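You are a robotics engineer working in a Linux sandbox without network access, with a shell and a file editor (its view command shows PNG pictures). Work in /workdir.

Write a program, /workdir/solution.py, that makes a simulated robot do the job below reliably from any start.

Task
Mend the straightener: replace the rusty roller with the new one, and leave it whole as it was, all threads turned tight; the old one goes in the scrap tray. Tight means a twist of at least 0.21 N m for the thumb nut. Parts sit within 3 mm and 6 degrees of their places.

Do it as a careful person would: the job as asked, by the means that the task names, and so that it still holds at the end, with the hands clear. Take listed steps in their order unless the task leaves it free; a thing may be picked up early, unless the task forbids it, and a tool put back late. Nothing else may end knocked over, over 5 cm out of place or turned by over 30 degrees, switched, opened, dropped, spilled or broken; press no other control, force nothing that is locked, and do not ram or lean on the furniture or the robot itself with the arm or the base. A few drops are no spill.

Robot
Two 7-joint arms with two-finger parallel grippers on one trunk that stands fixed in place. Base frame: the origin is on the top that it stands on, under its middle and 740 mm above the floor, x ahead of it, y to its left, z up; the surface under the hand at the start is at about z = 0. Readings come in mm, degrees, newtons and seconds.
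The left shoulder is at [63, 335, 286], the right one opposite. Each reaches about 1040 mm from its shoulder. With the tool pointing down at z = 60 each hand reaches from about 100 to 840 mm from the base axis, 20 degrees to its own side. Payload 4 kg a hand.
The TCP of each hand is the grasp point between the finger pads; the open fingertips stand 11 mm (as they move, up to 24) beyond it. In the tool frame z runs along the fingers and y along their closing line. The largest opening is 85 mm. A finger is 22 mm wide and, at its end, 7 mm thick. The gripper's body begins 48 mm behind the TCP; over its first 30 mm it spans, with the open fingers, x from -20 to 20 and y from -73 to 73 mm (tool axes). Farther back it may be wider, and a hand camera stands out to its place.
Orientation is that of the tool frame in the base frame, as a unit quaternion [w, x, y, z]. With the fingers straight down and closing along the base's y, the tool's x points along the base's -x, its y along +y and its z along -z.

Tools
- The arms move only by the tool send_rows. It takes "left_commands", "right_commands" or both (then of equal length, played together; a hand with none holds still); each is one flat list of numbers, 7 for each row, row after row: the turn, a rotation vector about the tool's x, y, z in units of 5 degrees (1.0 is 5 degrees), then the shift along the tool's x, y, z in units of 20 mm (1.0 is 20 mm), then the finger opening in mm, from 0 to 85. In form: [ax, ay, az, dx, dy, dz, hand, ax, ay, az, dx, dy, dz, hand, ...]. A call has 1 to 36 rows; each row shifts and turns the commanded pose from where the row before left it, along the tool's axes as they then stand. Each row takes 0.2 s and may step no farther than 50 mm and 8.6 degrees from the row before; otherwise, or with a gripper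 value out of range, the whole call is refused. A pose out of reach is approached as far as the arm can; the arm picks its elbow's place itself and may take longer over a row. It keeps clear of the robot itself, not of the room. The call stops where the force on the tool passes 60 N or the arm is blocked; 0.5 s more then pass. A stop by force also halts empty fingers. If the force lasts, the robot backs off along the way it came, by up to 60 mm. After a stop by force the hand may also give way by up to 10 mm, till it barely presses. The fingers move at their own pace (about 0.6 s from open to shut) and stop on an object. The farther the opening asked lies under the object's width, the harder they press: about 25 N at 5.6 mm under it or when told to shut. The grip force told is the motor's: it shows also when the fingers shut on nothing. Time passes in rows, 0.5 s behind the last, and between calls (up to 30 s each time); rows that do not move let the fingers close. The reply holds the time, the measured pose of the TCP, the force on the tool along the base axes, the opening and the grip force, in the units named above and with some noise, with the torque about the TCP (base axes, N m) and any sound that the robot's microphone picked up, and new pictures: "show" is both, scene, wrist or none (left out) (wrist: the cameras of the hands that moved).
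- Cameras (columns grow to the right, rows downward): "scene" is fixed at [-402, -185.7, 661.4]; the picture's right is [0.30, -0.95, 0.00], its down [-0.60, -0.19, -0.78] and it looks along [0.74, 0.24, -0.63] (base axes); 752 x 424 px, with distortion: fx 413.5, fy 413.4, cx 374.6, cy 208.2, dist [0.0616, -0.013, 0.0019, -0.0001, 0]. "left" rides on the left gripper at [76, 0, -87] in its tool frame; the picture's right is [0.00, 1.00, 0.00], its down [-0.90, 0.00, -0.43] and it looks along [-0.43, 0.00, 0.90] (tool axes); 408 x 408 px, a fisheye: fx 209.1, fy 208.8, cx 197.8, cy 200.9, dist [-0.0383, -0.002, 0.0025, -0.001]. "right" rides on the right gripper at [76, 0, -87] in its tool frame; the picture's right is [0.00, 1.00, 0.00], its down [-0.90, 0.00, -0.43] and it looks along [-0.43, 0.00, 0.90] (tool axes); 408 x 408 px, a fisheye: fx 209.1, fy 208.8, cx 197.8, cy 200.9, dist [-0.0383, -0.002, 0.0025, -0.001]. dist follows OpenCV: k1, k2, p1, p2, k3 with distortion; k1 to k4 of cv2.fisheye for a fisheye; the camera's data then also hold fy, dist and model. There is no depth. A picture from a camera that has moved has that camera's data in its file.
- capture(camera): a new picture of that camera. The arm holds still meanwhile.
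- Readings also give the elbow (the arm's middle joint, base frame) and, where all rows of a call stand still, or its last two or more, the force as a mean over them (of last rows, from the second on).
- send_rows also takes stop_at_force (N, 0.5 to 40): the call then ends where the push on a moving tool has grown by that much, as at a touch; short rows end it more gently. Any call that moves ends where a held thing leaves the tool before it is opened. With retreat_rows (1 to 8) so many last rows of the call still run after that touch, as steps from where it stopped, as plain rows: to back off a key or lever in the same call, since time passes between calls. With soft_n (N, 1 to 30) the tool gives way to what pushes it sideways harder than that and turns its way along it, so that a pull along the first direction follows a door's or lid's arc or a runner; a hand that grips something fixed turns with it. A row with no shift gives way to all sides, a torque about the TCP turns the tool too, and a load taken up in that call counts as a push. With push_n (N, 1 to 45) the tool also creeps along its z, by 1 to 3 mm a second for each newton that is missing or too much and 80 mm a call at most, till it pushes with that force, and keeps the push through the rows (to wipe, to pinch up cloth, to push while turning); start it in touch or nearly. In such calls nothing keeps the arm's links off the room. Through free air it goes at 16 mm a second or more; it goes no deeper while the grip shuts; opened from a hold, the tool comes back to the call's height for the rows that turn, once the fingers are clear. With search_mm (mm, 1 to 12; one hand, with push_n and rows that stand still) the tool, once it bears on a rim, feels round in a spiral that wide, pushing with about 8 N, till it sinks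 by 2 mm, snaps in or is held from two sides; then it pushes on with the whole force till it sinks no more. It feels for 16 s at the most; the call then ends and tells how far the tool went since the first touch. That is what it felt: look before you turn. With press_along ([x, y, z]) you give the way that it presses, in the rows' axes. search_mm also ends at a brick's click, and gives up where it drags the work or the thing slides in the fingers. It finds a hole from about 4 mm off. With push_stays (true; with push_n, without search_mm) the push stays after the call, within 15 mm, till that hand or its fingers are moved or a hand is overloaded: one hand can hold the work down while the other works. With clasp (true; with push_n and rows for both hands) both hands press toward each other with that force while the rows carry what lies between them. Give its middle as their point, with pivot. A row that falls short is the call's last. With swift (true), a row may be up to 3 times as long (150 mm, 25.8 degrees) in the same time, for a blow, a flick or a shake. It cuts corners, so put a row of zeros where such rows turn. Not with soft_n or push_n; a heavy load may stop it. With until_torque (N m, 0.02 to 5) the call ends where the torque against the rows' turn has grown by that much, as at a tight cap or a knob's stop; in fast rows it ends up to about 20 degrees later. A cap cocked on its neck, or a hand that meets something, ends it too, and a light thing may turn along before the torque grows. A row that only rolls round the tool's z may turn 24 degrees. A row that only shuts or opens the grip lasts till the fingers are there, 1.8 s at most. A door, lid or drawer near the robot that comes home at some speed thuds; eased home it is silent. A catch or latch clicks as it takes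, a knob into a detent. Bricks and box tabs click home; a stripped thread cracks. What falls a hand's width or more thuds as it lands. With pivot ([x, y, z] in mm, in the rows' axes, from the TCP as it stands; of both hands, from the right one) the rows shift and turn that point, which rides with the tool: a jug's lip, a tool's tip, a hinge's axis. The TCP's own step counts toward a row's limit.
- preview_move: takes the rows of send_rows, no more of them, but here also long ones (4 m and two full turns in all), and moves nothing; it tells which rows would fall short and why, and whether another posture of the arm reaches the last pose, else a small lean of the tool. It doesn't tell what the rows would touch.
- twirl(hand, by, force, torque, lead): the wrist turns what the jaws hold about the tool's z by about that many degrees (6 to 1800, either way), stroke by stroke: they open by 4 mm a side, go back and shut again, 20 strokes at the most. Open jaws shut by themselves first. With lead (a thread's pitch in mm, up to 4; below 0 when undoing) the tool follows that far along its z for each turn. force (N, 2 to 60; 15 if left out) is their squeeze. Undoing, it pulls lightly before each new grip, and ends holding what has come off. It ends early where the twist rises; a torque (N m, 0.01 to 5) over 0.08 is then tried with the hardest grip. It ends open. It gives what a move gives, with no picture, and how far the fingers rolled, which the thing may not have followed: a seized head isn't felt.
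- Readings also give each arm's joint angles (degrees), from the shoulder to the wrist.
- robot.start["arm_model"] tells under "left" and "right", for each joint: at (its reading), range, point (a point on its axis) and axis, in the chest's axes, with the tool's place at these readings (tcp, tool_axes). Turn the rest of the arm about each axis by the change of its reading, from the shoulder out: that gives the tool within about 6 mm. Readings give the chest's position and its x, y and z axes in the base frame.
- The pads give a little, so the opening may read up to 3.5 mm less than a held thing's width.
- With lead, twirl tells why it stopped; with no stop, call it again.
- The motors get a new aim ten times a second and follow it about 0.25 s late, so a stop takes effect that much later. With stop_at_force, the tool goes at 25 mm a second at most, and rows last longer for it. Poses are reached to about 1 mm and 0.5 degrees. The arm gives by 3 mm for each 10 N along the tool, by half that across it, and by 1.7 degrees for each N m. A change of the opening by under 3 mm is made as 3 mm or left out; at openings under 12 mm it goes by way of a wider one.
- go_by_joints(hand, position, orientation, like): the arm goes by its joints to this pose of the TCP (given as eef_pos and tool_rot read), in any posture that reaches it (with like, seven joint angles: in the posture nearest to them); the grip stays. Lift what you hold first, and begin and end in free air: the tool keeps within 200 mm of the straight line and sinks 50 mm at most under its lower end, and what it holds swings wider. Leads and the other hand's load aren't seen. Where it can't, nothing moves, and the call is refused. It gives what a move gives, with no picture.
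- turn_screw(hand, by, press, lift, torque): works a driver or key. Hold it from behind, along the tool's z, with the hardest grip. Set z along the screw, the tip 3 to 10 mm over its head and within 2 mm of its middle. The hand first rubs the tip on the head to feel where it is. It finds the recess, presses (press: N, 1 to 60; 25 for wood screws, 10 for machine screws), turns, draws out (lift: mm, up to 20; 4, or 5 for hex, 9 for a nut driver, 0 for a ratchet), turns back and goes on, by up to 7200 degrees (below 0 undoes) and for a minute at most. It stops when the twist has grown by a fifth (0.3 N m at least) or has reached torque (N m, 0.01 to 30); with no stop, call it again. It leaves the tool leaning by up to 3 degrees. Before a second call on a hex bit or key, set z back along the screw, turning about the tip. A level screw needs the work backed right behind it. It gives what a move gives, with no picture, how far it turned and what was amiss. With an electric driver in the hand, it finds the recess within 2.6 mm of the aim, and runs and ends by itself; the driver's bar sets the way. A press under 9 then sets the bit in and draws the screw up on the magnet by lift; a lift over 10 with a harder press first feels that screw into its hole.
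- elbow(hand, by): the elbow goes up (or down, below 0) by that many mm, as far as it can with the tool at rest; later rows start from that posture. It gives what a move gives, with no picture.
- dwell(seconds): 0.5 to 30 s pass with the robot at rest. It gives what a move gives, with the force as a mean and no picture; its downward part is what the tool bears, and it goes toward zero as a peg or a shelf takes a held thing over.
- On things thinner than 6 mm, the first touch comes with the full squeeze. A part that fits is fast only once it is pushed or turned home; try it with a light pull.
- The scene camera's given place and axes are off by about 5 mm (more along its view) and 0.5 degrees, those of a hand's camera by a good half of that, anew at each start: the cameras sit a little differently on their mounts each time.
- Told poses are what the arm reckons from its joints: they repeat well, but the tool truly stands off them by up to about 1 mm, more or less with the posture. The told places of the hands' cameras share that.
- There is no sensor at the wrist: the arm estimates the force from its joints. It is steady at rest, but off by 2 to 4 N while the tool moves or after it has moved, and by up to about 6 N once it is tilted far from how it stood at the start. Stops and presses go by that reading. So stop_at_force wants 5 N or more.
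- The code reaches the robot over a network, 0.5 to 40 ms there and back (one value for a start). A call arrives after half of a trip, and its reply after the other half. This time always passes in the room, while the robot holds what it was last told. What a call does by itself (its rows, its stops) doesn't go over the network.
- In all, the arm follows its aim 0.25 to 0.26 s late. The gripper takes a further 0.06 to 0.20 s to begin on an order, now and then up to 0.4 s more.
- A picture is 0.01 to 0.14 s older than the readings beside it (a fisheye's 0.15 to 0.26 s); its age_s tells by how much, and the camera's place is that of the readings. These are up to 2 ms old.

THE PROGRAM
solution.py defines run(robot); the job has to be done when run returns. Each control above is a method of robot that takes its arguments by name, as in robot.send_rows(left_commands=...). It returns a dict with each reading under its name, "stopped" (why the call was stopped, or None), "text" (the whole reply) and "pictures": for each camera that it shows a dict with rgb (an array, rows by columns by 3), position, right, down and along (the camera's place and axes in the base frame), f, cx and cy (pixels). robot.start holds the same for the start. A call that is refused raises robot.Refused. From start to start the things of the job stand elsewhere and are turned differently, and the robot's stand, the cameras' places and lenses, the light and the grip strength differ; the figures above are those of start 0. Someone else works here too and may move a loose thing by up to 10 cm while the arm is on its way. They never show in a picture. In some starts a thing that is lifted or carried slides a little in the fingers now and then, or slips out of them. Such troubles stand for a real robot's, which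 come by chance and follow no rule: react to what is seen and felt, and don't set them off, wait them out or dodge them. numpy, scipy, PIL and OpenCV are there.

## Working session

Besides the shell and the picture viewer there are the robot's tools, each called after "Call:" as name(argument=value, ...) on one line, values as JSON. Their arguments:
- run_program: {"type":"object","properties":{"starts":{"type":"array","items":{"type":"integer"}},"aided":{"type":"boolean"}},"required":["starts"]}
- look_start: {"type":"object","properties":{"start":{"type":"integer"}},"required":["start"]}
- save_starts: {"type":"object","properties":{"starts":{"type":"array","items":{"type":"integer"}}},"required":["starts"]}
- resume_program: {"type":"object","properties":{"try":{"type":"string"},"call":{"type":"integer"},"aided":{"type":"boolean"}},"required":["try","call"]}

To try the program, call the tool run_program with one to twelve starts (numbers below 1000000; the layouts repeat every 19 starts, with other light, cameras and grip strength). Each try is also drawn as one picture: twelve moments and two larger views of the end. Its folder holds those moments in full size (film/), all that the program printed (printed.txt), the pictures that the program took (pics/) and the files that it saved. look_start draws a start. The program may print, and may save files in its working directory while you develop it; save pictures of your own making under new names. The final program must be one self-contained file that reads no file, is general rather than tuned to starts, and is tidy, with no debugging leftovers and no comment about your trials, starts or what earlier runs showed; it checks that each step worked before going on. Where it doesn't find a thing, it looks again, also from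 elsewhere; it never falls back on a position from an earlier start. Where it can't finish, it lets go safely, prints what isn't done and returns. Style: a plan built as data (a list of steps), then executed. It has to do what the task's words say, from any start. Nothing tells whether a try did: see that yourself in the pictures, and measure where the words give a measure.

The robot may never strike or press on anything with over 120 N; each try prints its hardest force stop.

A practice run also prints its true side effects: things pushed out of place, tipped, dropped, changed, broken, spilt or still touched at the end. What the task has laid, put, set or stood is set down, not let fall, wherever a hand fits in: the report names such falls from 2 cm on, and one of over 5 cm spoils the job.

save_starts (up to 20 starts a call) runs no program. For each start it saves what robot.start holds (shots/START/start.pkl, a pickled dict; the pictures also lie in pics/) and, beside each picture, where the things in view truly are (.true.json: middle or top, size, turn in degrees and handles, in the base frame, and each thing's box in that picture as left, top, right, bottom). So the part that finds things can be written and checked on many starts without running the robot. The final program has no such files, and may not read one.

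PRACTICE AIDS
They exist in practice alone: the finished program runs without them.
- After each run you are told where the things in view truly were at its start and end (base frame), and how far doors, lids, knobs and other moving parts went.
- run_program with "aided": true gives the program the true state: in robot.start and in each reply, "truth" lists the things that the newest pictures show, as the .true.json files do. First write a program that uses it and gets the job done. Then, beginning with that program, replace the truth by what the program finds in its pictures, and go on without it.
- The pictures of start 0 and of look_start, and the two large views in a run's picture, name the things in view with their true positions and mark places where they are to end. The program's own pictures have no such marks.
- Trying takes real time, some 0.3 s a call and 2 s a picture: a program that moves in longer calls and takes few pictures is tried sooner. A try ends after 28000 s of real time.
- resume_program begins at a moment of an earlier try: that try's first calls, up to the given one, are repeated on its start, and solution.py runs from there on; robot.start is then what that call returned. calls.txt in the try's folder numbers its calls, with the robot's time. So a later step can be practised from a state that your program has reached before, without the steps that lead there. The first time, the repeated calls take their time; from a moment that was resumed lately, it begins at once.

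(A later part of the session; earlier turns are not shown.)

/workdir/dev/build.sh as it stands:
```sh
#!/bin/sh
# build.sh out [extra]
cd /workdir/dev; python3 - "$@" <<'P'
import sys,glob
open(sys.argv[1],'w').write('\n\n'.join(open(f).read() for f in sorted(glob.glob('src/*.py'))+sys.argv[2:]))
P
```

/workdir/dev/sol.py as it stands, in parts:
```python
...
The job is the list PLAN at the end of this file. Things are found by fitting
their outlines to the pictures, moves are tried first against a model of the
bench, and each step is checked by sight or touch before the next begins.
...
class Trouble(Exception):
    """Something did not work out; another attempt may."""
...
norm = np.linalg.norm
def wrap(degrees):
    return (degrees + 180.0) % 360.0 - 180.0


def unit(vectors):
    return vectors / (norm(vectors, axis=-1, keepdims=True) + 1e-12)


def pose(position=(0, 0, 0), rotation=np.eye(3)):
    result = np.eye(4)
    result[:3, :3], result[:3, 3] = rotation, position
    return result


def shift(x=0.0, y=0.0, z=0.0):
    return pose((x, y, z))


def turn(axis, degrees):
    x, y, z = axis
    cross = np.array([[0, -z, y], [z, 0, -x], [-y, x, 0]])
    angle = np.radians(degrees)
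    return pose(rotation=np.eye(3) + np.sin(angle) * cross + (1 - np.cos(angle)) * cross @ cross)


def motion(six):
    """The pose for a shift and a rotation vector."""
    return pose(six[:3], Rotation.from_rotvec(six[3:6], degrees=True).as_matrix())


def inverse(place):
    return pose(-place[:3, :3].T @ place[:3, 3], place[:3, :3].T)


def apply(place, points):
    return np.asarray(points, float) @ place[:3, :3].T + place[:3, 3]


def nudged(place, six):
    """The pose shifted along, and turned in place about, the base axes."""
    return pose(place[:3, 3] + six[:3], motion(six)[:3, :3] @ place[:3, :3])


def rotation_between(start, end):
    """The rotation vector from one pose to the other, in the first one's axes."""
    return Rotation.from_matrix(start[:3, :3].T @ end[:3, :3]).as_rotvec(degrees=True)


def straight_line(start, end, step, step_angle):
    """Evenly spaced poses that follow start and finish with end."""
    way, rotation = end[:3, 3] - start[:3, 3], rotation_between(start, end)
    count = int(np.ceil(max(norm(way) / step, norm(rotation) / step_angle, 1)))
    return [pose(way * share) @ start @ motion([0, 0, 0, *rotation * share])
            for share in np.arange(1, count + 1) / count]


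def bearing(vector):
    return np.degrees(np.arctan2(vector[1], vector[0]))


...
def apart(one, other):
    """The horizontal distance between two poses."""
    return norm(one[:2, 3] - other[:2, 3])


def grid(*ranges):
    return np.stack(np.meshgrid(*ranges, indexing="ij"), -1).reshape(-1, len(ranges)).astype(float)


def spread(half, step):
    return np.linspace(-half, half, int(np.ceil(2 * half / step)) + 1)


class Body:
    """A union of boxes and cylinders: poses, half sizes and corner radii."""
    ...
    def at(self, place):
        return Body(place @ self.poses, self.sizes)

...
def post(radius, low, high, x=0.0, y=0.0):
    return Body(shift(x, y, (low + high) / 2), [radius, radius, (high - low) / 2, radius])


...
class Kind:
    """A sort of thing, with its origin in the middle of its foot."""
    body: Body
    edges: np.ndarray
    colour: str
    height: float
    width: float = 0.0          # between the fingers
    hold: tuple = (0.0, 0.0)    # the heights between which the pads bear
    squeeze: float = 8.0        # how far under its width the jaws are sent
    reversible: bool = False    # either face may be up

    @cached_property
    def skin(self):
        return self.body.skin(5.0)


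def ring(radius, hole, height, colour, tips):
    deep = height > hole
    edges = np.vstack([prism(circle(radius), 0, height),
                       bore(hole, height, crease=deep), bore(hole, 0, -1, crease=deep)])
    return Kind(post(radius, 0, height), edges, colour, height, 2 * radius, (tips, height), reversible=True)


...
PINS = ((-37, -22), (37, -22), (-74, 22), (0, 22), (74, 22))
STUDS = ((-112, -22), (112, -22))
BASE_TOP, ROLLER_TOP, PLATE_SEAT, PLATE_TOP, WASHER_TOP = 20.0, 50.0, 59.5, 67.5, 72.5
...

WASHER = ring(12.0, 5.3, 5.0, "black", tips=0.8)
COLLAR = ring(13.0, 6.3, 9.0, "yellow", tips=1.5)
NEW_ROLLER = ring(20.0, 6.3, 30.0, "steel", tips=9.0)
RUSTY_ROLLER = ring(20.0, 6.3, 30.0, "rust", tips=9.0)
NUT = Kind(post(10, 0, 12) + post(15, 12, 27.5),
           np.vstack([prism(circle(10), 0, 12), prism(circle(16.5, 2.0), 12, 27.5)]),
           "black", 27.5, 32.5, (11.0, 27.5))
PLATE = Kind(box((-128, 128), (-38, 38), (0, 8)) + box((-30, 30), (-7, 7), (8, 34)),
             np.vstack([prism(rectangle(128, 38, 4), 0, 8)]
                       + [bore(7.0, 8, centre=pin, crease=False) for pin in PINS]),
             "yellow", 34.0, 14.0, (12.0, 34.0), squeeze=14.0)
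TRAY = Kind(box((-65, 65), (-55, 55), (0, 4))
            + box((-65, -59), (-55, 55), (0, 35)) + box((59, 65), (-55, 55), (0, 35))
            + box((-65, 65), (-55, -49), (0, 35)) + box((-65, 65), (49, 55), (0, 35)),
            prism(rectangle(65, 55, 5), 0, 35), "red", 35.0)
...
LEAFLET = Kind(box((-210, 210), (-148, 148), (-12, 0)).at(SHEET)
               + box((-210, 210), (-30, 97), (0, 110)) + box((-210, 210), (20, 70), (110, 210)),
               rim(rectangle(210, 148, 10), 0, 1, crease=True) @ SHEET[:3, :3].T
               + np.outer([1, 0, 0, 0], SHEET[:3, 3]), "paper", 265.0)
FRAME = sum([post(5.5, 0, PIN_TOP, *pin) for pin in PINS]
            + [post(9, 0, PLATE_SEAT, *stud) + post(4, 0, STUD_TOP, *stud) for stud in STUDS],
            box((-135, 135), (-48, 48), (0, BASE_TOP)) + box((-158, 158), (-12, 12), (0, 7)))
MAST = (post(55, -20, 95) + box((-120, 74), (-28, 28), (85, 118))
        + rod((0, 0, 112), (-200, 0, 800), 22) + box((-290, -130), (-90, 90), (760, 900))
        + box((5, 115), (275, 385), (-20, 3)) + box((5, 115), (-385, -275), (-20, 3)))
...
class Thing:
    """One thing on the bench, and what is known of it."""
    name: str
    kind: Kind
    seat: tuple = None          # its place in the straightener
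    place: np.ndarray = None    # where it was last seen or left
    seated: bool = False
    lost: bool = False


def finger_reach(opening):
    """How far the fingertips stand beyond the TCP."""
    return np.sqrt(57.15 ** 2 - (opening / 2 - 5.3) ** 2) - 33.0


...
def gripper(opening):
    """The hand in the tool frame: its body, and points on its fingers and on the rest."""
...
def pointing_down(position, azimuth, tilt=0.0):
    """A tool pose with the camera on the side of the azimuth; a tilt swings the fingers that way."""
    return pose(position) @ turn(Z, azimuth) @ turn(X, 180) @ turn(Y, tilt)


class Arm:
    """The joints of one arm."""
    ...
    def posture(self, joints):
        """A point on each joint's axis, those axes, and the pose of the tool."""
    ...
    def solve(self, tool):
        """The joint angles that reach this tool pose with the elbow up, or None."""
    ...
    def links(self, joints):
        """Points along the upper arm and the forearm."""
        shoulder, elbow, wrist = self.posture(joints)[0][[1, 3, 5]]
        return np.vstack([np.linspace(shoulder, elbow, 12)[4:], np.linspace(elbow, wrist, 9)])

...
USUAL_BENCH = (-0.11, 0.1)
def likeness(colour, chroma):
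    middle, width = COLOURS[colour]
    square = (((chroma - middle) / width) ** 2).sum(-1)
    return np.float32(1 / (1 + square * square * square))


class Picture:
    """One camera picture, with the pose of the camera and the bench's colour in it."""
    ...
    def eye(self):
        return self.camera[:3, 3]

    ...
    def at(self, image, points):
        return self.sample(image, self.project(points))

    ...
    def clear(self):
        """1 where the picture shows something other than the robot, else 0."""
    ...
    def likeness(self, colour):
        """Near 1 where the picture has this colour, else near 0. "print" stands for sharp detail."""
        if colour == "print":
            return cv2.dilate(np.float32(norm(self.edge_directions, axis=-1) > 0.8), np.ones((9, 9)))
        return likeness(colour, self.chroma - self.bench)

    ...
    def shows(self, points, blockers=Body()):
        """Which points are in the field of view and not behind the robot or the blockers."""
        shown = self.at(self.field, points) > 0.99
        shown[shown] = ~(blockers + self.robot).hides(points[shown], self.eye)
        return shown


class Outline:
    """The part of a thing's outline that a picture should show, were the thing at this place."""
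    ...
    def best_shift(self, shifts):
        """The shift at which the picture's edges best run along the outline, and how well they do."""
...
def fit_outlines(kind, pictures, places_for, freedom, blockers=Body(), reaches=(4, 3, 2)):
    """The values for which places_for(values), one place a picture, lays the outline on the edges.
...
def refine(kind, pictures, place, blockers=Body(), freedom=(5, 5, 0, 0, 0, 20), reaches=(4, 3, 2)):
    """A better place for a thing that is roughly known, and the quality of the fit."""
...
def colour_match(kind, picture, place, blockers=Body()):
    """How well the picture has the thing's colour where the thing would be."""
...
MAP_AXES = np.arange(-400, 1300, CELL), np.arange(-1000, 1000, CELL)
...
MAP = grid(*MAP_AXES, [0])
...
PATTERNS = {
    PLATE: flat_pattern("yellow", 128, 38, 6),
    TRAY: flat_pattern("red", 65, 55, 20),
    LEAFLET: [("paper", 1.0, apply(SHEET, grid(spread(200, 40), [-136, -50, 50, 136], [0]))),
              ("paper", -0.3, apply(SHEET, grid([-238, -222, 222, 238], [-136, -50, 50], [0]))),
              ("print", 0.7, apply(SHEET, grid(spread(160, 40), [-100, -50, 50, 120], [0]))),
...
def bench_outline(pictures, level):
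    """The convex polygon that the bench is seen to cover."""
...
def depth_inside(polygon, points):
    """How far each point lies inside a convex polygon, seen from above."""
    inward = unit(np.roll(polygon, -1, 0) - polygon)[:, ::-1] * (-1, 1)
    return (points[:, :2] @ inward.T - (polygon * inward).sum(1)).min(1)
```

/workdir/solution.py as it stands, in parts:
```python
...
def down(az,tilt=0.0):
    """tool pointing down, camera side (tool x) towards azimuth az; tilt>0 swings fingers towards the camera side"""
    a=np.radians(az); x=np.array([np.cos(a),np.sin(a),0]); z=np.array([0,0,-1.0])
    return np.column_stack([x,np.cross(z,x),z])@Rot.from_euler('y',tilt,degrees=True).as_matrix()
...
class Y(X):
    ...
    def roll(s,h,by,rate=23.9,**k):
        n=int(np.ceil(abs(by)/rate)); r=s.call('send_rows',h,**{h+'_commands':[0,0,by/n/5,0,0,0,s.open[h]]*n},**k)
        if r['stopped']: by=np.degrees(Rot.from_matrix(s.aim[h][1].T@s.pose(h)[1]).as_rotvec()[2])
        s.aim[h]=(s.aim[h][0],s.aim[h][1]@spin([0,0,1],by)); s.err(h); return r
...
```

View /workdir/dev/v.png

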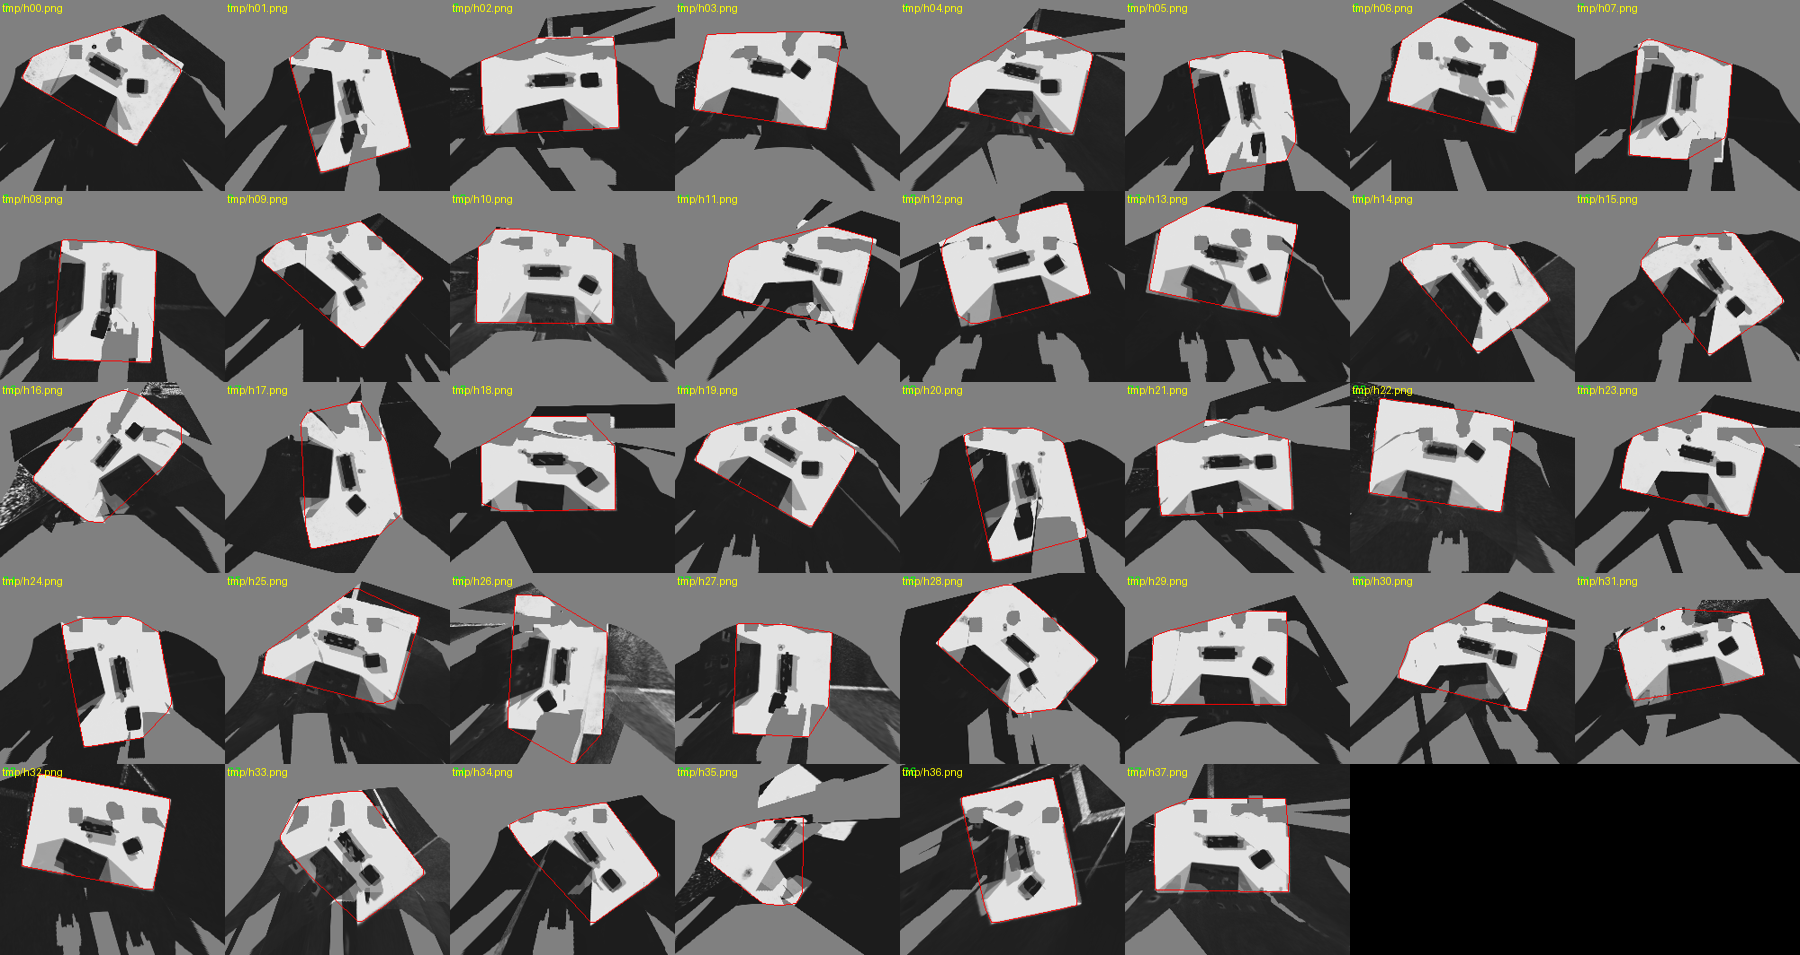

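```bash
cd /workdir/dev; cat >> src/40_finding.py <<'E'


def find_near(kind, picture, place, blockers, reach=12.0):
    """Where a thing is that should be within reach of this place, and how sure that is (0 to 1)."""
    shifts = grid(spread(reach, 1.5), spread(reach, 1.5), [0])
    found = []
    for spin in (0, 15, 30) if kind is NUT else (0,):
        guess = place @ turn(Z, spin)
        offset, _ = Outline(picture, kind, guess, blockers).best_shift(shifts)
        found.append(refine(kind, [picture], pose(offset) @ guess, blockers, reaches=(3, 2, 2)))
    place, quality = max(found, key=lambda result: result[1])
    return place, quality * (0.5 + 0.5 * colour_match(kind, picture, place, blockers))


def find_small(kind, picture, places, blockers):
    """Sightings of a thing within 20 mm of any of these places, each with how sure it is."""
    middles = np.reshape([apply(place, kind.height / 2 * Z) for place in places], (-1, 3))
    detail = picture.at(picture.likeness("print") * picture.clear,
                        middles[:, None] + grid([-14, 0, 14], [-14, 0, 14], [0]))
    shifts = grid(spread(20, 2.5), spread(20, 2.5), [0])
    guesses = []
    for place in itertools.compress(places, detail.max(1) > 0.5):
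        offset, score = Outline(picture, kind, place, blockers).best_shift(shifts)
        guess = pose(offset) @ place
        if blockers.distance(apply(guess, kind.skin)).min() > -4:
            guesses.append((score, guess))
    guesses.sort(key=lambda guess: -guess[0])
    return [find_near(kind, picture, guess, blockers, 3.0) for _, guess in guesses[:8]]
E
python3 - <<'E'
s=open('src/20_things.py').read()
s=s.replace('''    reversible: bool = False    # either face may be up

    @cached_property
    def skin(self):
        return self.body.skin(5.0)
''','''    lift: float = 40.0          # how far the hand stands off before and after

    @cached_property
    def skin(self):
        return self.body.skin(5.0 if self.height < 32 else 10.0)

    @property
    def opening(self):
        return round(self.width + 14 if self.width > 20 else 36)

    def grip(self, tilt):
        """The thing's pose in the tool frame when the fingers lean so far against its axis."""
        tips = self.hold[0] + 11 * abs(np.sin(np.radians(tilt)))
        middle = (tips + self.hold[1]) / 2
        beyond = (middle - tips) / np.cos(np.radians(tilt)) - finger_reach(self.width)
        return inverse(pointing_down(middle * Z, 0, tilt) @ shift(z=beyond))
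''')
s=s.replace("def ring(radius, hole, height, colour, tips):","def ring(radius, hole, height, colour, tips, lift):")
s=s.replace("(tips, height), reversible=True)","(tips, height), lift=lift)")
s=s.replace('tips=0.8)','tips=0.8, lift=30)').replace('tips=1.5)','tips=1.5, lift=35)').replace('tips=9.0)','tips=9.0, lift=62)')
s=s.replace('''    seat: tuple = None          # its place in the straightener
    place: np.ndarray = None    # where it was last seen or left
    seated: bool = False
    lost: bool = False
''','''    place: np.ndarray = None    # where it was last seen or left
    seat: np.ndarray = None     # its place in the straightener
    seated: bool = False
    lost: bool = True
''')
open('src/20_things.py','w').write(s)
E
cat > src/50_hand.py <<'E'
# ---------------------------------------------------------------- the hands

class Hand:
    """One arm with its gripper: what it was last told, what it reads and what it holds."""

    def __init__(self, robot, side, readings):
        self.robot, self.side, self.readings = robot, side, readings
        self.arm = Arm(robot.start, side)
        self.aim, self.opening = self.tool, 85.0
        self.held, self.grip = None, None   # a thing, and its pose in the tool frame
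        self.parked = False

    def read(self, name):
        return np.array(self.readings[f"{self.side}_{name}"], float)

    @property
    def tool(self):
        return pose(self.read("eef_pos"), Rotation.from_quat(np.roll(self.read("tool_rot"), -1)).as_matrix())

    @property
    def gap(self):
        return float(self.read("finger_gap"))

    @property
    def joints(self):
        return self.read("joint angles")

    @property
    def body(self):
        return self.arm.body(self.joints, self.gap)

    def note(self, reply, aim):
        """Take in the reply to a move towards this aim; return why it stopped, if it did."""
        self.readings.update(reply)
        short = any("out of reach" in key for key in reply)
        self.aim = self.tool if reply["stopped"] or short else aim
        if self.held:
            self.held.place = self.tool @ self.grip
            if self.gap < self.held.kind.width - 5.5:
                thing, self.held = self.held, None
                thing.lost = True
                raise Trouble(f"the {thing.name} slipped out of the fingers")
        if short and norm(self.tool[:3, 3] - aim[:3, 3]) > 5:
            raise Trouble(f"the {self.side} arm fell short of its aim")
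        return reply["stopped"]

    def follow(self, steps, **limits):
        """Play steps, each a tool pose or an opening; return whether one of the limits ended them."""
        for first in range(0, len(steps), 36):
            rows, aim = [], self.aim
            for step in steps[first:first + 36]:
                if np.ndim(step) == 0:
                    self.opening, step = float(step), aim
                rows += [*rotation_between(aim, step) / 5, *(inverse(aim) @ step)[:3, 3] / 20, self.opening]
                aim = step
            commands = {f"{self.side}_commands": np.round(rows, 5).tolist()}
            stopped = self.note(self.robot.send_rows(**commands, **limits), aim)
            if stopped and not limits:
                raise Trouble(f"the {self.side} arm was {stopped}")
            if stopped:
                return True
        return False

    def move(self, target):
        if not np.allclose(target, self.aim, atol=0.002):
            self.follow(straight_line(self.aim, target, 30, 8))

    def set_opening(self, opening):
        if opening != self.opening:
            self.follow([opening])

    def feel(self, target, force, beyond=0.0, slow=4.0):
        """Go along the fingers to the target and so far beyond it, or till something pushes back.

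        The last stretch is slow. Returns how far short of the target the tool has stayed.
        """
        near = target @ shift(z=-min(slow, (inverse(self.aim) @ target)[2, 3]))
        steps = straight_line(self.aim, near, 5, 2) + straight_line(near, target @ shift(z=beyond), 1.6, 2)
        self.follow(steps, stop_at_force=force)
        return (inverse(self.tool) @ target)[2, 3]

    def swing(self, target, joints):
        """Go to the target by the joints, and end in this posture."""
        orientation = np.roll(Rotation.from_matrix(target[:3, :3]).as_quat(), 1)
        reply = self.robot.go_by_joints(hand=self.side, position=target[:3, 3].tolist(),
                                        orientation=orientation.tolist(), like=joints.tolist())
        if self.note(reply, target):
            raise Trouble(f"the {self.side} arm was {reply['stopped']}")

    def rest(self, seconds=0.5):
        self.note(self.robot.dwell(seconds=seconds), self.aim)


def rolled(tool, by, step):
    """The poses by which the tool rolls round its own axis."""
    count = int(np.ceil(abs(by) / step))
    return [tool @ turn(Z, by * done / count) for done in range(1, count + 1)]
E
cat > src/60_bench.py <<'E'
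# ---------------------------------------------------------------- planning

ANY_SPIN = range(0, 360, 15)
ANY_TILT = (0, 15, -15, 30, -30, 45, -45)


class Bench:
    """What is known of the bench and the things on it, and the planning of moves among them."""

    def __init__(self, hands):
        self.hands = hands      # the one that works on the straightener comes first
        self.level = -4.0
        self.outline = None
        self.frame = None       # the pose of the straightener
        self.stacks = PINS      # the pins whose rollers and collars stay on
        self.reserved = Body()  # room that is kept free for the plate
        kinds = {"first nut": NUT, "second nut": NUT, "first washer": WASHER, "second washer": WASHER,
                 "plate": PLATE, "collar": COLLAR, "rusty roller": RUSTY_ROLLER, "new roller": NEW_ROLLER,
                 "tray": TRAY, "leaflet": LEAFLET}
        self.things = {name: Thing(name, kind) for name, kind in kinds.items()}

    def other(self, hand):
        return self.hands[hand is self.hands[0]]

    def solids(self, *but):
        """Everything known but the arms and the things named."""
        body = MAST
        if self.frame is not None:
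            stacks = [post(20, BASE_TOP, ROLLER_TOP, *pin) + post(13, ROLLER_TOP, PLATE_SEAT - 0.5, *pin)
                      for pin in self.stacks]
            body += sum(stacks, FRAME).at(self.frame)
        return sum((thing.kind.body.at(thing.place) for thing in self.things.values()
                    if not thing.lost and thing not in but), body)

    def obstacles(self, *but):
        """The solids, with a margin round the leaflet, and the columns that the arms stand on."""
        body = sum((hand.arm.column for hand in self.hands), self.solids(*but))
        leaflet = self.things["leaflet"]
        if not leaflet.lost:
            body += Body(LEAFLET.body.poses, LEAFLET.body.sizes + (12, 12, 12, 0)).at(leaflet.place)
        return body

    def room(self, tool, opening, obstacles):
        """How many mm the gripper has to spare at this pose."""
        _, fingers, rest = gripper(round(opening))
        fingers, rest = apply(tool, fingers), apply(tool, rest)
        if fingers[:, 2].min() < self.level - 1:
            return -1.0
        return min(obstacles.distance(fingers).min() + 0.5, obstacles.distance(rest).min() - 4,
                   rest[:, 2].min() - self.level - 4, depth_inside(self.outline, rest).min() + 20)

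    def arm_fits(self, hand, tool, obstacles):
        joints = hand.arm.solve(tool)
        return joints is not None and obstacles.distance(hand.arm.links(joints)).min() > 55

    def best_pose(self, hand, tools, opening, obstacles, lift=0.0, spare=0.0):
        """Of these tool poses the one with room round it and an easy wrist, or None."""
        options = []
        for tool in tools:
            backed_off = [tool @ shift(z=-back) for back in ((6, lift / 2, lift) if lift else (0,))]
            room = min(self.room(each, opening, obstacles) for each in backed_off)
            twist = abs(wrap(bearing(tool[:3, 0]) - bearing(tool[:3, 3] - hand.arm.foot)))
            if room > spare and self.room(tool, opening, obstacles) > 0:
                far_room = obstacles.distance(apply(tool, gripper(round(opening))[2])).min()
                options.append((min(room, 6) + 0.3 * min(far_room, 25) - 0.02 * twist, tool))
        for _, tool in sorted(options, key=lambda option: -option[0]):
            if all(self.arm_fits(hand, tool @ shift(z=-back), obstacles) for back in {0, lift}):
                return tool
        return None

    def stance(self, hand, thing, place, grip, spare=0.0):
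        """The best tool pose at which the hand, with this grip, has the thing at this place, or None."""
        spins = (0,) if thing.kind is PLATE else ANY_SPIN
        tools = [place @ turn(Z, spin) @ inverse(grip) for spin in spins]
        return self.best_pose(hand, tools, thing.kind.opening, self.obstacles(thing), thing.kind.lift, spare)

    def holds(self, thing, place, tilts):
        """The hands and grips that can have the thing at this place, under their (cost, tilt, spin)."""
        found = {}
        for (rank, hand), tilt in itertools.product(enumerate(self.hands), tilts):
            for spin in (0, 180) if thing.kind is PLATE else (0,):
                grip = thing.kind.grip(tilt) @ turn(Z, spin)
                if self.stance(hand, thing, place, grip) is not None:
                    found[abs(tilt) + 35 * rank, tilt, spin] = hand, grip
        return found

    def free_spot(self, thing, holds):
        """A free place on the bench, near the thing, at which each of the hands and grips works."""
        spots = MAP[depth_inside(self.outline, MAP) > 90][::3] + self.level * Z
        cost = norm(spots - thing.place[:3, 3], axis=1)
        for hand, _ in holds:
            cost += 3 * np.maximum(np.abs(norm(spots - hand.arm.foot, axis=1) - 490) - 150, 0)
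        crowd = self.obstacles(thing) + (Body() if thing.kind is PLATE else self.reserved)
        for each in self.things.values():
            if each.kind.width and not (each is thing or each.lost or each.seated):
                crowd += post(36, self.level, self.level + 30, *each.place[:2, 3])
        order = np.argsort(cost)[:2500]
        spots = spots[order][crowd.distance(spots[order] + 10 * Z) > 45]
        for spot in spots:
            for yaw in (0, 20, -20, 45, -45, 90, -90) if thing.kind is PLATE else (0,):
                place = pose(spot) @ turn(Z, bearing(thing.place[:3, 0]) + yaw)
                points = apply(place, thing.kind.skin[::3])
                if crowd.distance(points).min() < 30 or depth_inside(self.outline, points).min() < 70:
                    continue
                if crowd.distance(points + 90 * Z).min() > 20 and all(
                        self.stance(hand, thing, place, grip, spare=5) is not None for hand, grip in holds):
                    return place
        raise Trouble(f"there is no free place for the {thing.name}")

    def stroke(self, hand, nut):
        """The azimuths between which the hand can turn the nut on its stud."""
        obstacles = self.obstacles(nut)
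        position = (nut.seat @ shift(z=4) @ inverse(NUT.grip(0)))[:3, 3]
        outward = bearing(position - hand.arm.foot)
        twists = np.arange(-150, 151, 5)
        free = [self.room(pointing_down(position, outward + twist), NUT.opening, obstacles) > 2 for twist in twists]
        spans = [(low, high) for low in range(len(twists)) for high in range(low, min(low + 41, len(twists)))
                 if all(free[low:high + 1])]
        if not spans or not self.arm_fits(hand, pointing_down(position, outward), obstacles):
            return outward, outward
        best = max(spans, key=lambda span: np.ptp(span) - 0.001 * abs(twists[list(span)].sum()))
        return tuple(outward + twists[list(best)])

    def viewpoint(self, hand, point, height, azimuths=ANY_SPIN):
        """A pose from which the hand's camera sees the point, as nearly from above as may be, or None."""
        obstacles = self.obstacles(hand.held)
        distance = norm((point - hand.arm.foot)[:2])
        outward = unit((point - hand.arm.foot) * (1, 1, 0))
        over = hand.arm.foot + outward * np.clip(distance, 300, 700 - 0.3 * height)
        for rise in (0, 80, 160):
            tools = [pointing_down(over + (self.level + height + rise) * Z, azimuth) for azimuth in azimuths]
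            tool = self.best_pose(hand, tools, hand.opening, obstacles, spare=10)
            if tool is not None:
                return tool
        return None

    def parking(self, hand, targets):
        """High poses over the bench, first those farthest from the other arm's way to the targets."""
        lanes = np.vstack([np.linspace(self.other(hand).arm.foot, target, 12)[:, :2] for target in targets])
        options = []
        for azimuth in range(-150, 151, 10):
            tool = pointing_down(apply(turn(Z, azimuth), (400, 0, 500)) + hand.arm.foot, azimuth, 10)
            away = min(norm(lanes - tool[:2, 3], axis=1).min(), 450)
            swing = abs(azimuth - bearing(hand.aim[:3, 3] - hand.arm.foot))
            if depth_inside(self.outline, tool[None, :3, 3])[0] > 90:
                options.append((away - 0.7 * swing, tool))
        return [tool for _, tool in sorted(options, key=lambda option: -option[0])]

    def routes(self, hand, target):
        """Clear ways to the target: the pose to rise to, and the poses to swing to from there."""
        obstacles = self.obstacles(hand.held) + self.other(hand).body

        def room_at(tool):
            room = self.room(tool, hand.gap, obstacles)
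            if hand.held:
                load = apply(tool @ hand.grip, hand.held.kind.skin)
                room = min(room, obstacles.distance(load).min(), load[:, 2].min() - self.level)
            return room

        def line_is_clear(start, end):
            least = min(room_at(start) - 1, 3)
            return all(room_at(tool) > least for tool in straight_line(start, end, 12, 5))

        def swing_is_clear(start, end):
            first, last = hand.joints if start is hand.aim else hand.arm.solve(start), hand.arm.solve(end)
            if first is None or last is None:
                return False
            ends = [(each[:3, 3], room_at(each) - 2) for each in (start, end)]
            for joints in np.linspace(first, last, int(np.abs(last - first).max() / 1.5) + 3)[1:-1]:
                tool = hand.arm.posture(joints)[2]
                least = min(15, *(room + 0.15 * norm(tool[:3, 3] - position) for position, room in ends))
                if room_at(tool) < least or obstacles.distance(hand.arm.links(joints)).min() < 52:
                    return False
            return True

        def raised(tool, height):
            return shift(z=height - tool[2, 3]) @ tool if height > tool[2, 3] + 5 else tool

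        for height in self.level + np.array([0, 100, 130, 160, 200, 260, 340, 420]):
            start, end = raised(hand.aim, height), raised(target, height)
            if line_is_clear(hand.aim, start) and line_is_clear(target, end) and swing_is_clear(start, end):
                yield start, end
E
cat > src/70_job.py <<'E'
# ---------------------------------------------------------------- looking and moving

SURE = 0.55
SURVEY_HEIGHT = 400.0


class Worker:
    """The robot at the bench: it looks, travels, takes things and sets them down."""

    def __init__(self, robot):
        readings = dict(robot.start)
        self.robot = robot
        self.hands = [Hand(robot, side, readings) for side in ("left", "right")]
        self.bench = Bench(self.hands)
        self.things = self.bench.things
        self.bench_colours, self.corrections = {}, {}   # for each camera

    def picture(self, camera, data=None):
        data = data or self.robot.capture(camera=camera)["pictures"][camera]
        picture = Picture(data, self.bench_colours.get(camera, USUAL_BENCH), self.corrections.get(camera, np.eye(4)),
                          self.hands[0].body + self.hands[1].body + MAST)
        if self.bench.frame is not None and camera not in self.bench_colours:
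            points = apply(self.bench.frame, grid(spread(300, 25), spread(150, 25), [0]))
            points = points[picture.shows(points, self.bench.solids())]
            if len(points) > 30:
                self.bench_colours[camera] = picture.bench = np.median(picture.at(picture.chroma, points), 0)
        return picture

    def look(self, hand):
        hand.rest()
        return self.picture(hand.side)

    def park(self, hand, *targets):
        """Take the hand out of the other one's way to the straightener and to the targets."""
        if self.bench.frame is not None:
            targets += tuple(apply(self.bench.frame, [(-130, 0, 0), (130, 0, 0)]))
        for tool in self.bench.parking(hand, targets):
            if self.go(hand, tool):
                hand.parked = True
                return
        raise Trouble(f"the {hand.side} arm finds no place to wait")

    def go(self, hand, target):
        """Take a clear way to a pose in free air; return whether there was one."""
        for start, end in self.bench.routes(hand, target):
            hand.move(start)
            try:
                hand.swing(end, hand.arm.solve(end))
            except self.robot.Refused:
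                continue
            hand.move(target)
            return True
        return False

    def travel(self, hand, target):
        """Go to a pose in free air, once the other arm is out of the way."""
        if target is None:
            raise Trouble(f"the {hand.side} arm can't get there")
        other, hand.parked = self.bench.other(hand), False
        if not (other.parked and self.go(hand, target)):
            self.park(other, target[:3, 3], hand.aim[:3, 3])
            if not self.go(hand, target):
                raise Trouble(f"the {hand.side} arm finds no clear way")

    def viewpoints(self, point, height):
        """Hands and poses from which to search: over the point first, then farther and farther from it."""
        cells = grid(np.arange(-150, 900, 280), np.arange(-700, 701, 280), [0])
        cells = cells[depth_inside(self.bench.outline, cells) > 0]
        for over in [point, *sorted(cells, key=lambda cell: norm(cell - point))]:
            hand = min(self.hands, key=lambda each: abs(norm(over - each.arm.foot) - 480) + 200 * each.parked)
            tool = self.bench.viewpoint(hand, over, height)
            if tool is not None:
                yield hand, tool

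    def sight(self, thing, picture, reach=12.0):
        """Note just where the picture shows the thing; return whether it is about where it should be."""
        place, sure = find_near(thing.kind, picture, thing.place, self.bench.solids(thing), reach)
        thing.lost = sure < SURE
        if not thing.lost:
            thing.place = place
        return not thing.lost

    def sightings(self, thing, pictures):
        """The places on the bench at which the pictures seem to show the thing, the likeliest first."""
        bench, blockers = self.bench, self.bench.solids(thing)
        if thing.kind in PATTERNS:
            found = [find_large(thing.kind, pictures, bench.level, blockers)]
        else:
            cells = grid(*(axis[::5] for axis in MAP_AXES), [bench.level])
            places = [pose(cell) for cell in cells[depth_inside(bench.outline, cells) > -20]]
            found = [each for picture in pictures for each in find_small(thing.kind, picture, places, blockers)]
        return [place for place, sure in sorted(found, key=lambda each: -each[1]) if sure > SURE]

    def find(self, thing, pictures=()):
        """Search for a thing in the pictures at hand, then from one viewpoint after another."""
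        last = self.bench.frame if thing.place is None else thing.place
        height = SURVEY_HEIGHT if self.things["leaflet"].lost else 220
        viewpoints = self.viewpoints(last[:3, 3], height)
        places = self.sightings(thing, pictures) if pictures else []
        while not places:
            hand, tool = next(viewpoints, (None, None))
            if hand is None:
                raise Trouble(f"the {thing.name} is nowhere to be seen")
            self.travel(hand, tool)
            places = self.sightings(thing, [self.look(hand), self.picture("scene")])
        thing.place, thing.lost = places[0], False

    def approach(self, hand, thing, grip):
        """Come over the thing with open fingers and see where it is; return the pose to grasp it at."""
        for _ in range(3):
            believed = thing.place
            tool = self.bench.stance(hand, thing, believed, grip)
            if tool is None:
                raise Trouble(f"the {thing.name} is out of the hand's reach")
            self.travel(hand, tool @ shift(z=-thing.kind.lift))
            if not self.sight(thing, self.look(hand)):
                raise Trouble(f"the {thing.name} is not where it was")
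            if apart(believed, thing.place) < 6:
                if thing.kind is PLATE:
                    return thing.place @ inverse(grip)
                return pose(thing.place[:3, 3] - believed[:3, 3]) @ tool
        raise Trouble(f"the {thing.name} does not keep still")

    def grasp(self, hand, thing, tool):
        """Go down round the thing and shut the fingers on it."""
        kind = thing.kind
        hand.move(tool @ shift(z=-kind.lift))
        short = hand.feel(tool, force=8)
        if short > 3:
            thing.lost = not thing.seated
            raise Trouble(f"the fingers met something on their way round the {thing.name}")
        if hand.aim[2, 3] > tool[2, 3] + 0.01:
            hand.move(hand.aim @ shift(z=-1.5))
        hand.set_opening(kind.width - kind.squeeze)
        if abs(hand.gap - kind.width + 0.5) > 3.2:
            thing.lost = not thing.seated
            raise Trouble(f"the fingers missed the {thing.name}")
        hand.held, hand.grip = thing, inverse(hand.tool) @ thing.place
        hand.grip[1, 3] = 0

    def measure_grip(self, hand):
        """See just where between the fingers the thing is."""
        thing = hand.held
        picture = self.look(hand)
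        place, sure = find_near(thing.kind, picture, thing.place, self.bench.solids(thing), 3.0)
        if sure > 0.4:
            hand.grip = inverse(hand.tool) @ place

    def take(self, hand, thing, grip):
        """Pick the thing up and lift it clear."""
        hand.set_opening(thing.kind.opening)
        tool = self.approach(hand, thing, grip)
        if thing.seated and thing.kind is not WASHER:
            thing.seat = thing.place
        self.grasp(hand, thing, tool)
        self.measure_grip(hand)
        thing.seated = False
        if hand.follow(straight_line(hand.aim, tool @ shift(z=-thing.kind.lift), 5, 2), stop_at_force=25):
            raise Trouble(f"the {thing.name} sticks")

    def hover(self, hand, place):
        """Carry the held thing over a place; return the pose to put it there, and a picture."""
        thing = hand.held
        tool = self.bench.stance(hand, thing, place, hand.grip)
        if tool is None:
            raise Trouble(f"the hand can't bring the {thing.name} there")
        self.travel(hand, tool @ shift(z=-thing.kind.lift))
        return tool, self.look(hand)

    def release(self, hand, place):
        """Let go, back off and see that the thing has stayed at about this place."""
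        thing, hand.held = hand.held, None
        thing.place = place
        hand.follow([thing.kind.opening, *straight_line(hand.aim, hand.aim @ shift(z=-thing.kind.lift), 15, 2)])
        if not self.sight(thing, self.look(hand)):
            raise Trouble(f"the {thing.name} did not stay where it was put")

    def set_down(self, hand, holds=()):
        """Stand the held thing on a free part of the bench, from where these holds can take it again."""
        thing = hand.held
        place = self.bench.free_spot(thing, [(hand, hand.grip), *holds])
        tool, picture = self.hover(hand, place)
        short = hand.feel(tool, force=7, beyond=8)
        self.release(hand, place)

    def fetch(self, thing, target, tilts):
        """Get the thing into a hand that can bring it to the target, by way of the bench if need be."""
        if thing.lost:
            self.find(thing)
        here = self.bench.holds(thing, thing.place, (0,) if thing.seated else ANY_TILT)
        there = self.bench.holds(thing, target, tilts)
        if not here or not there:
            raise Trouble(f"no hand can move the {thing.name}")
        both = here.keys() & there.keys()
        hand, grip = there[min(both or there)]
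        if not both:
            helper, first_grip = here[min(here)]
            self.take(helper, thing, first_grip)
            self.set_down(helper, [(hand, grip)])
        self.take(hand, thing, grip)
        return hand


# ---------------------------------------------------------------- the steps of the job

class Mechanic(Worker):
    """The steps of the job. Each may be begun anew after a Trouble."""

    def overview(self):
        """Raise both hands, and find the straightener and the extent of the bench."""
        bench, plate = self.bench, self.things["plate"]
        for hand in self.hands:
            hand.move(shift(z=max(SURVEY_HEIGHT - hand.aim[2, 3], 0)) @ hand.aim)
        pictures = [*map(self.look, self.hands), self.picture("scene")]
        bench.outline = bench_outline(pictures, bench.level)
        viewpoints = self.viewpoints(350 * X, SURVEY_HEIGHT)
        place, sure = find_large(PLATE, pictures, bench.level + PLATE_SEAT)
        while sure < 0.4:
            hand, tool = next(viewpoints, (None, None))
            if hand is None:
                raise Trouble("the straightener is nowhere to be seen")
            self.travel(hand, tool)
            pictures.append(self.look(hand))
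            place, sure = find_large(PLATE, pictures, bench.level + PLATE_SEAT)
        plate.place, plate.lost = place, False
        bench.frame = place @ shift(z=-PLATE_SEAT)
        return pictures

    def survey(self):
        """Find the straightener, the leaflet, the tray and the new roller."""
        bench, plate = self.bench, self.things["plate"]
        pictures = self.overview()
        middle = plate.place[:3, 3]
        hand = min(self.hands, key=lambda each: abs(norm(middle - each.arm.foot) - 490))
        outward = bearing(middle - hand.arm.foot)
        side = np.sign(wrap(bearing(hand.aim[:3, 0]) - bearing(hand.aim[:3, 3] - hand.arm.foot)))
        overhead = []
        for twist in (135, 45):
            self.travel(hand, bench.viewpoint(hand, middle, SURVEY_HEIGHT, [outward + side * twist]))
            overhead.append(self.look(hand))
        pictures += [*overhead, self.picture("scene")]
        bench.outline = bench_outline(pictures, bench.level)

        place, _ = find_large(PLATE, overhead, bench.level + PLATE_SEAT)
        place, _ = refine(PLATE, overhead, place, freedom=(5, 5, 5, 0, 0, 3))
        studs = np.column_stack([STUDS, [12, 12]])
        place = min((place, place @ turn(Z, 180)), key=lambda each: sum(
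            picture.at(picture.likeness("yellow"), apply(each, studs)).sum() for picture in overhead))
        self.place_straightener(place @ shift(z=-PLATE_SEAT))
        for name in ("leaflet", "tray", "new roller"):
            self.find(self.things[name], pictures)
        nuts = self.things["first nut"], self.things["second nut"]
        self.hands.sort(key=lambda each: -min(np.ptp(bench.stroke(each, nut)) for nut in nuts) - 30 * (each is hand))

    def place_straightener(self, frame):
        self.bench.frame, self.bench.level = frame, frame[2, 3]
        seats = {"plate": (0, 0, PLATE_SEAT)}
        for which, stud in zip(("first", "second"), STUDS):
            seats[f"{which} washer"], seats[f"{which} nut"] = (*stud, PLATE_TOP), (*stud, WASHER_TOP)
        for name, thing in self.things.items():
            if name in seats:
                thing.place = thing.seat = frame @ shift(*seats[name])
                thing.seated, thing.lost = True, False
            elif not thing.lost:
                thing.place = shift(z=frame[2, 3] - thing.place[2, 3]) @ thing.place

    def measure(self):
        """Feel the straightener's height, then learn its place and the hand camera's error from all sides."""
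        bench, hand, plate = self.bench, self.hands[0], self.things["plate"]
        top = apply(plate.place, PLATE.height * Z)
        outward = bearing(top - hand.arm.foot)
        side = np.sign(wrap(bearing(hand.aim[:3, 0]) - outward))
        pictures = []
        for twist in (135, 45, -45, -135):
            tool = bench.viewpoint(hand, top, 170, outward + side * twist + np.array([-15, 0, 15]))
            if tool is not None:
                self.travel(hand, tool)
                pictures.append(self.look(hand))
        hand.set_opening(0)
        self.travel(hand, bench.viewpoint(hand, top, 145))
        touch = pose(top + finger_reach(0) * Z, hand.aim[:3, :3])
        higher = hand.feel(touch, force=7, beyond=15, slow=10)
        hand.move(hand.aim @ shift(z=-30))
        if not -13 < higher < 15:
            raise Trouble("the plate's handle is not where it was seen")
        place = shift(z=higher) @ plate.place

        def places_for(values):
            return [picture.camera @ inverse(picture.told @ motion(values[:6])) @ nudged(place, values[6:])
                    for picture in pictures]

        values = fit_outlines(PLATE, pictures, places_for, (3, 3, 3, 0.4, 0.4, 0.4, 5, 5, 0, 0, 0, 3),
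                              bench.solids(plate), (7, 5, 3, 2, 2))
        qualities = [Outline(picture, PLATE, seen, bench.solids(plate)).quality()
                     for picture, seen in zip(pictures, places_for(values))]
        if len(qualities) < 2 or min(qualities) < SURE:
            raise Trouble("the views of the plate do not agree")
        self.corrections[hand.side] = motion(values[:6])
        self.place_straightener(nudged(place, values[6:]) @ shift(z=-PLATE_SEAT))
E
cat > debug.py <<'E'
# ---- dev only
import pickle as _pk, time as _time, traceback as _tb, sys as _sys
np.set_printoptions(suppress=True,linewidth=220,precision=2)
_T0=_time.process_time()
class _Spy:
    def __init__(s,r): s._r=r; s.start=r.start; s.Refused=r.Refused; s.n=0; s.truth=r.start.get('truth'); s.last=dict(r.start)
    def __getattr__(s,n):
        f=getattr(s._r,n)
        def g(**k):
            try: r=f(**k)
            except s.Refused as e:
                print('   REFUSED',n,e); raise
            s.n+=1
            if 'truth' in r and r.get('pictures'): s.truth=r['truth']
            s.last.update(r)
            if n in('capture','dwell','preview_move'): return r
            h=k.get('hand') or ('left' if 'left_commands' in k else 'right')
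            ex={a:b for a,b in r.items() if not a.startswith(('left_','right_','chest')) and a not in('text','pictures','truth','t') and b is not None and 'allow a turn' not in a and not a.startswith('stopped in')}
            fr=_sys._getframe(1); names=[]
            while fr and len(names)<3:
                if fr.f_code.co_name not in('follow','g','w','swing'): names.append(fr.f_code.co_name)
                fr=fr.f_back
            print(f'  #{s.n}',r.get('t'),h[0],n[:2],'<'.join(names[:2]),*[r.get(h+'_'+a) for a in('eef_pos','force')],r[h+'_ft_torque'][2],r[h+'_finger_gap'],np.round(r[h+'_joint angles']).astype(int).tolist(),str(ex)[:230] if ex else '')
            return r
        return g
_shots=[0]
def _wrap(cls,name,after):
    f=getattr(cls,name)
    def w(self,*a,**k):
        r=f(self,*a,**k); after(self,r,*a,**k); return r
    setattr(cls,name,w)
def _pic(self,p,camera,data=None):
    fr=_sys._getframe(2); names=[]
    while fr and len(names)<4:
        if fr.f_code.co_name not in('w','look'): names.append(fr.f_code.co_name)
        fr=fr.f_back
    p.n=_shots[0]; _shots[0]+=1
    d=dict(data=dict(p.lens),camera=camera,tag='<'.join(names),bench=p.bench,corr=inverse(p.told)@p.camera,robot=(p.robot.poses,p.robot.sizes),truth=self.robot.truth,frame=self.bench.frame,outline=self.bench.outline,stacks=self.bench.stacks,
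           things={n:(t.place,t.lost,t.seated,t.seat) for n,t in self.things.items()},hands={h.side:(h.tool,h.gap,h.held and h.held.name,h.grip) for h in self.hands},call=self.robot.n)
    _pk.dump(d,open(f'shot{p.n:03d}.pkl','wb')); print(f'  shot {p.n}',camera,d['tag'])
_wrap(Worker,'picture',_pic)
_NAMES={'nut':'thumb nut','washer':'black washer','plate':'bridge plate','tray':'scrap tray','new roller':'roller','rusty roller':'rusty roller','leaflet':'leaflet','collar':'collar'}
def _true(self,thing):
    n=[v for k,v in _NAMES.items() if k in thing.name][0]
    T=[t for t in self.robot.truth or [] if t['name']==n or n=='collar' and n in t['name']]
    if not T or thing.place is None: return ''
    t=min(T,key=lambda t:norm(np.array(t['centre'][:2])-thing.place[:2,3]))
    return f"err {thing.place[:3,3]-[*t['centre'][:2],t['foot_top_z'][0]]} tilt {t.get('tilt')}"
_fn=find_near
def find_near(kind,picture,place,blockers,reach=12.0):
    r=_fn(kind,picture,place,blockers,reach)
    if _sys._getframe(1).f_code.co_name not in('find_small','<listcomp>'): print('    near',kind.colour,'moved',r[0][:3,3]-place[:3,3],'sure %.2f'%r[1])
    return r
_fl=find_large
def find_large(kind,*a,**k):
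    r=_fl(kind,*a,**k); print('    large',kind.colour,r[0][:3,3],round(bearing(r[0][:3,0]),1),'sure %.2f'%r[1]); return r
_wrap(Worker,'sight',lambda s,r,thing,*a,**k:print('    sight',thing.name,r,thing.place[:3,3],_true(s,thing)))
_wrap(Worker,'find',lambda s,r,thing,*a,**k:print('    found',thing.name,thing.place[:3,3],_true(s,thing)))
_wrap(Hand,'feel',lambda s,r,*a,**k:print('    short %.2f'%r))
_wrap(Mechanic,'measure',lambda s,r:print('    frame',s.bench.frame[:3,3],bearing(s.bench.frame[:3,0]),_true(s,s.things['plate']),{k:(v[:3,3],rotation_between(np.eye(4),v)) for k,v in s.corrections.items()},[np.ptp(s.bench.stroke(h,s.things[n])) for h in s.hands for n in('first nut','second nut')]))
_run=run
def run(robot):
    try: _run(_Spy(robot))
    except Exception: print(_tb.format_exc())
    print('cpu',round(_time.process_time()-_T0,1))
E
cat > x1.py <<'E'
def run(robot):
    m=Mechanic(robot); m.survey(); m.measure()
    h=m.hands[0]; h.set_opening(NUT.opening)
    for n in('first nut','second nut'):
        nut=m.things[n]; lo,hi=m.bench.stroke(h,nut)
        for a in (lo,(lo+hi)/2,hi)[::1 if n[0]=='f' else -1]:
            m.travel(h,pointing_down(nut.seat[:3,3]+75*Z,a)); m.sight(nut,m.look(h))
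    r=m.things['new roller']; H=m.bench.holds(r,r.place,ANY_TILT); print(sorted(H)); hand,grip=H[min(H)]
    m.take(hand,r,grip); m.set_down(hand,[(h,r.kind.grip(0))])
E
./build.sh ../solution.py x1.py debug.py; ./build.sh sol.py; python3 -c "import sol"
```

```text
(no output)
```

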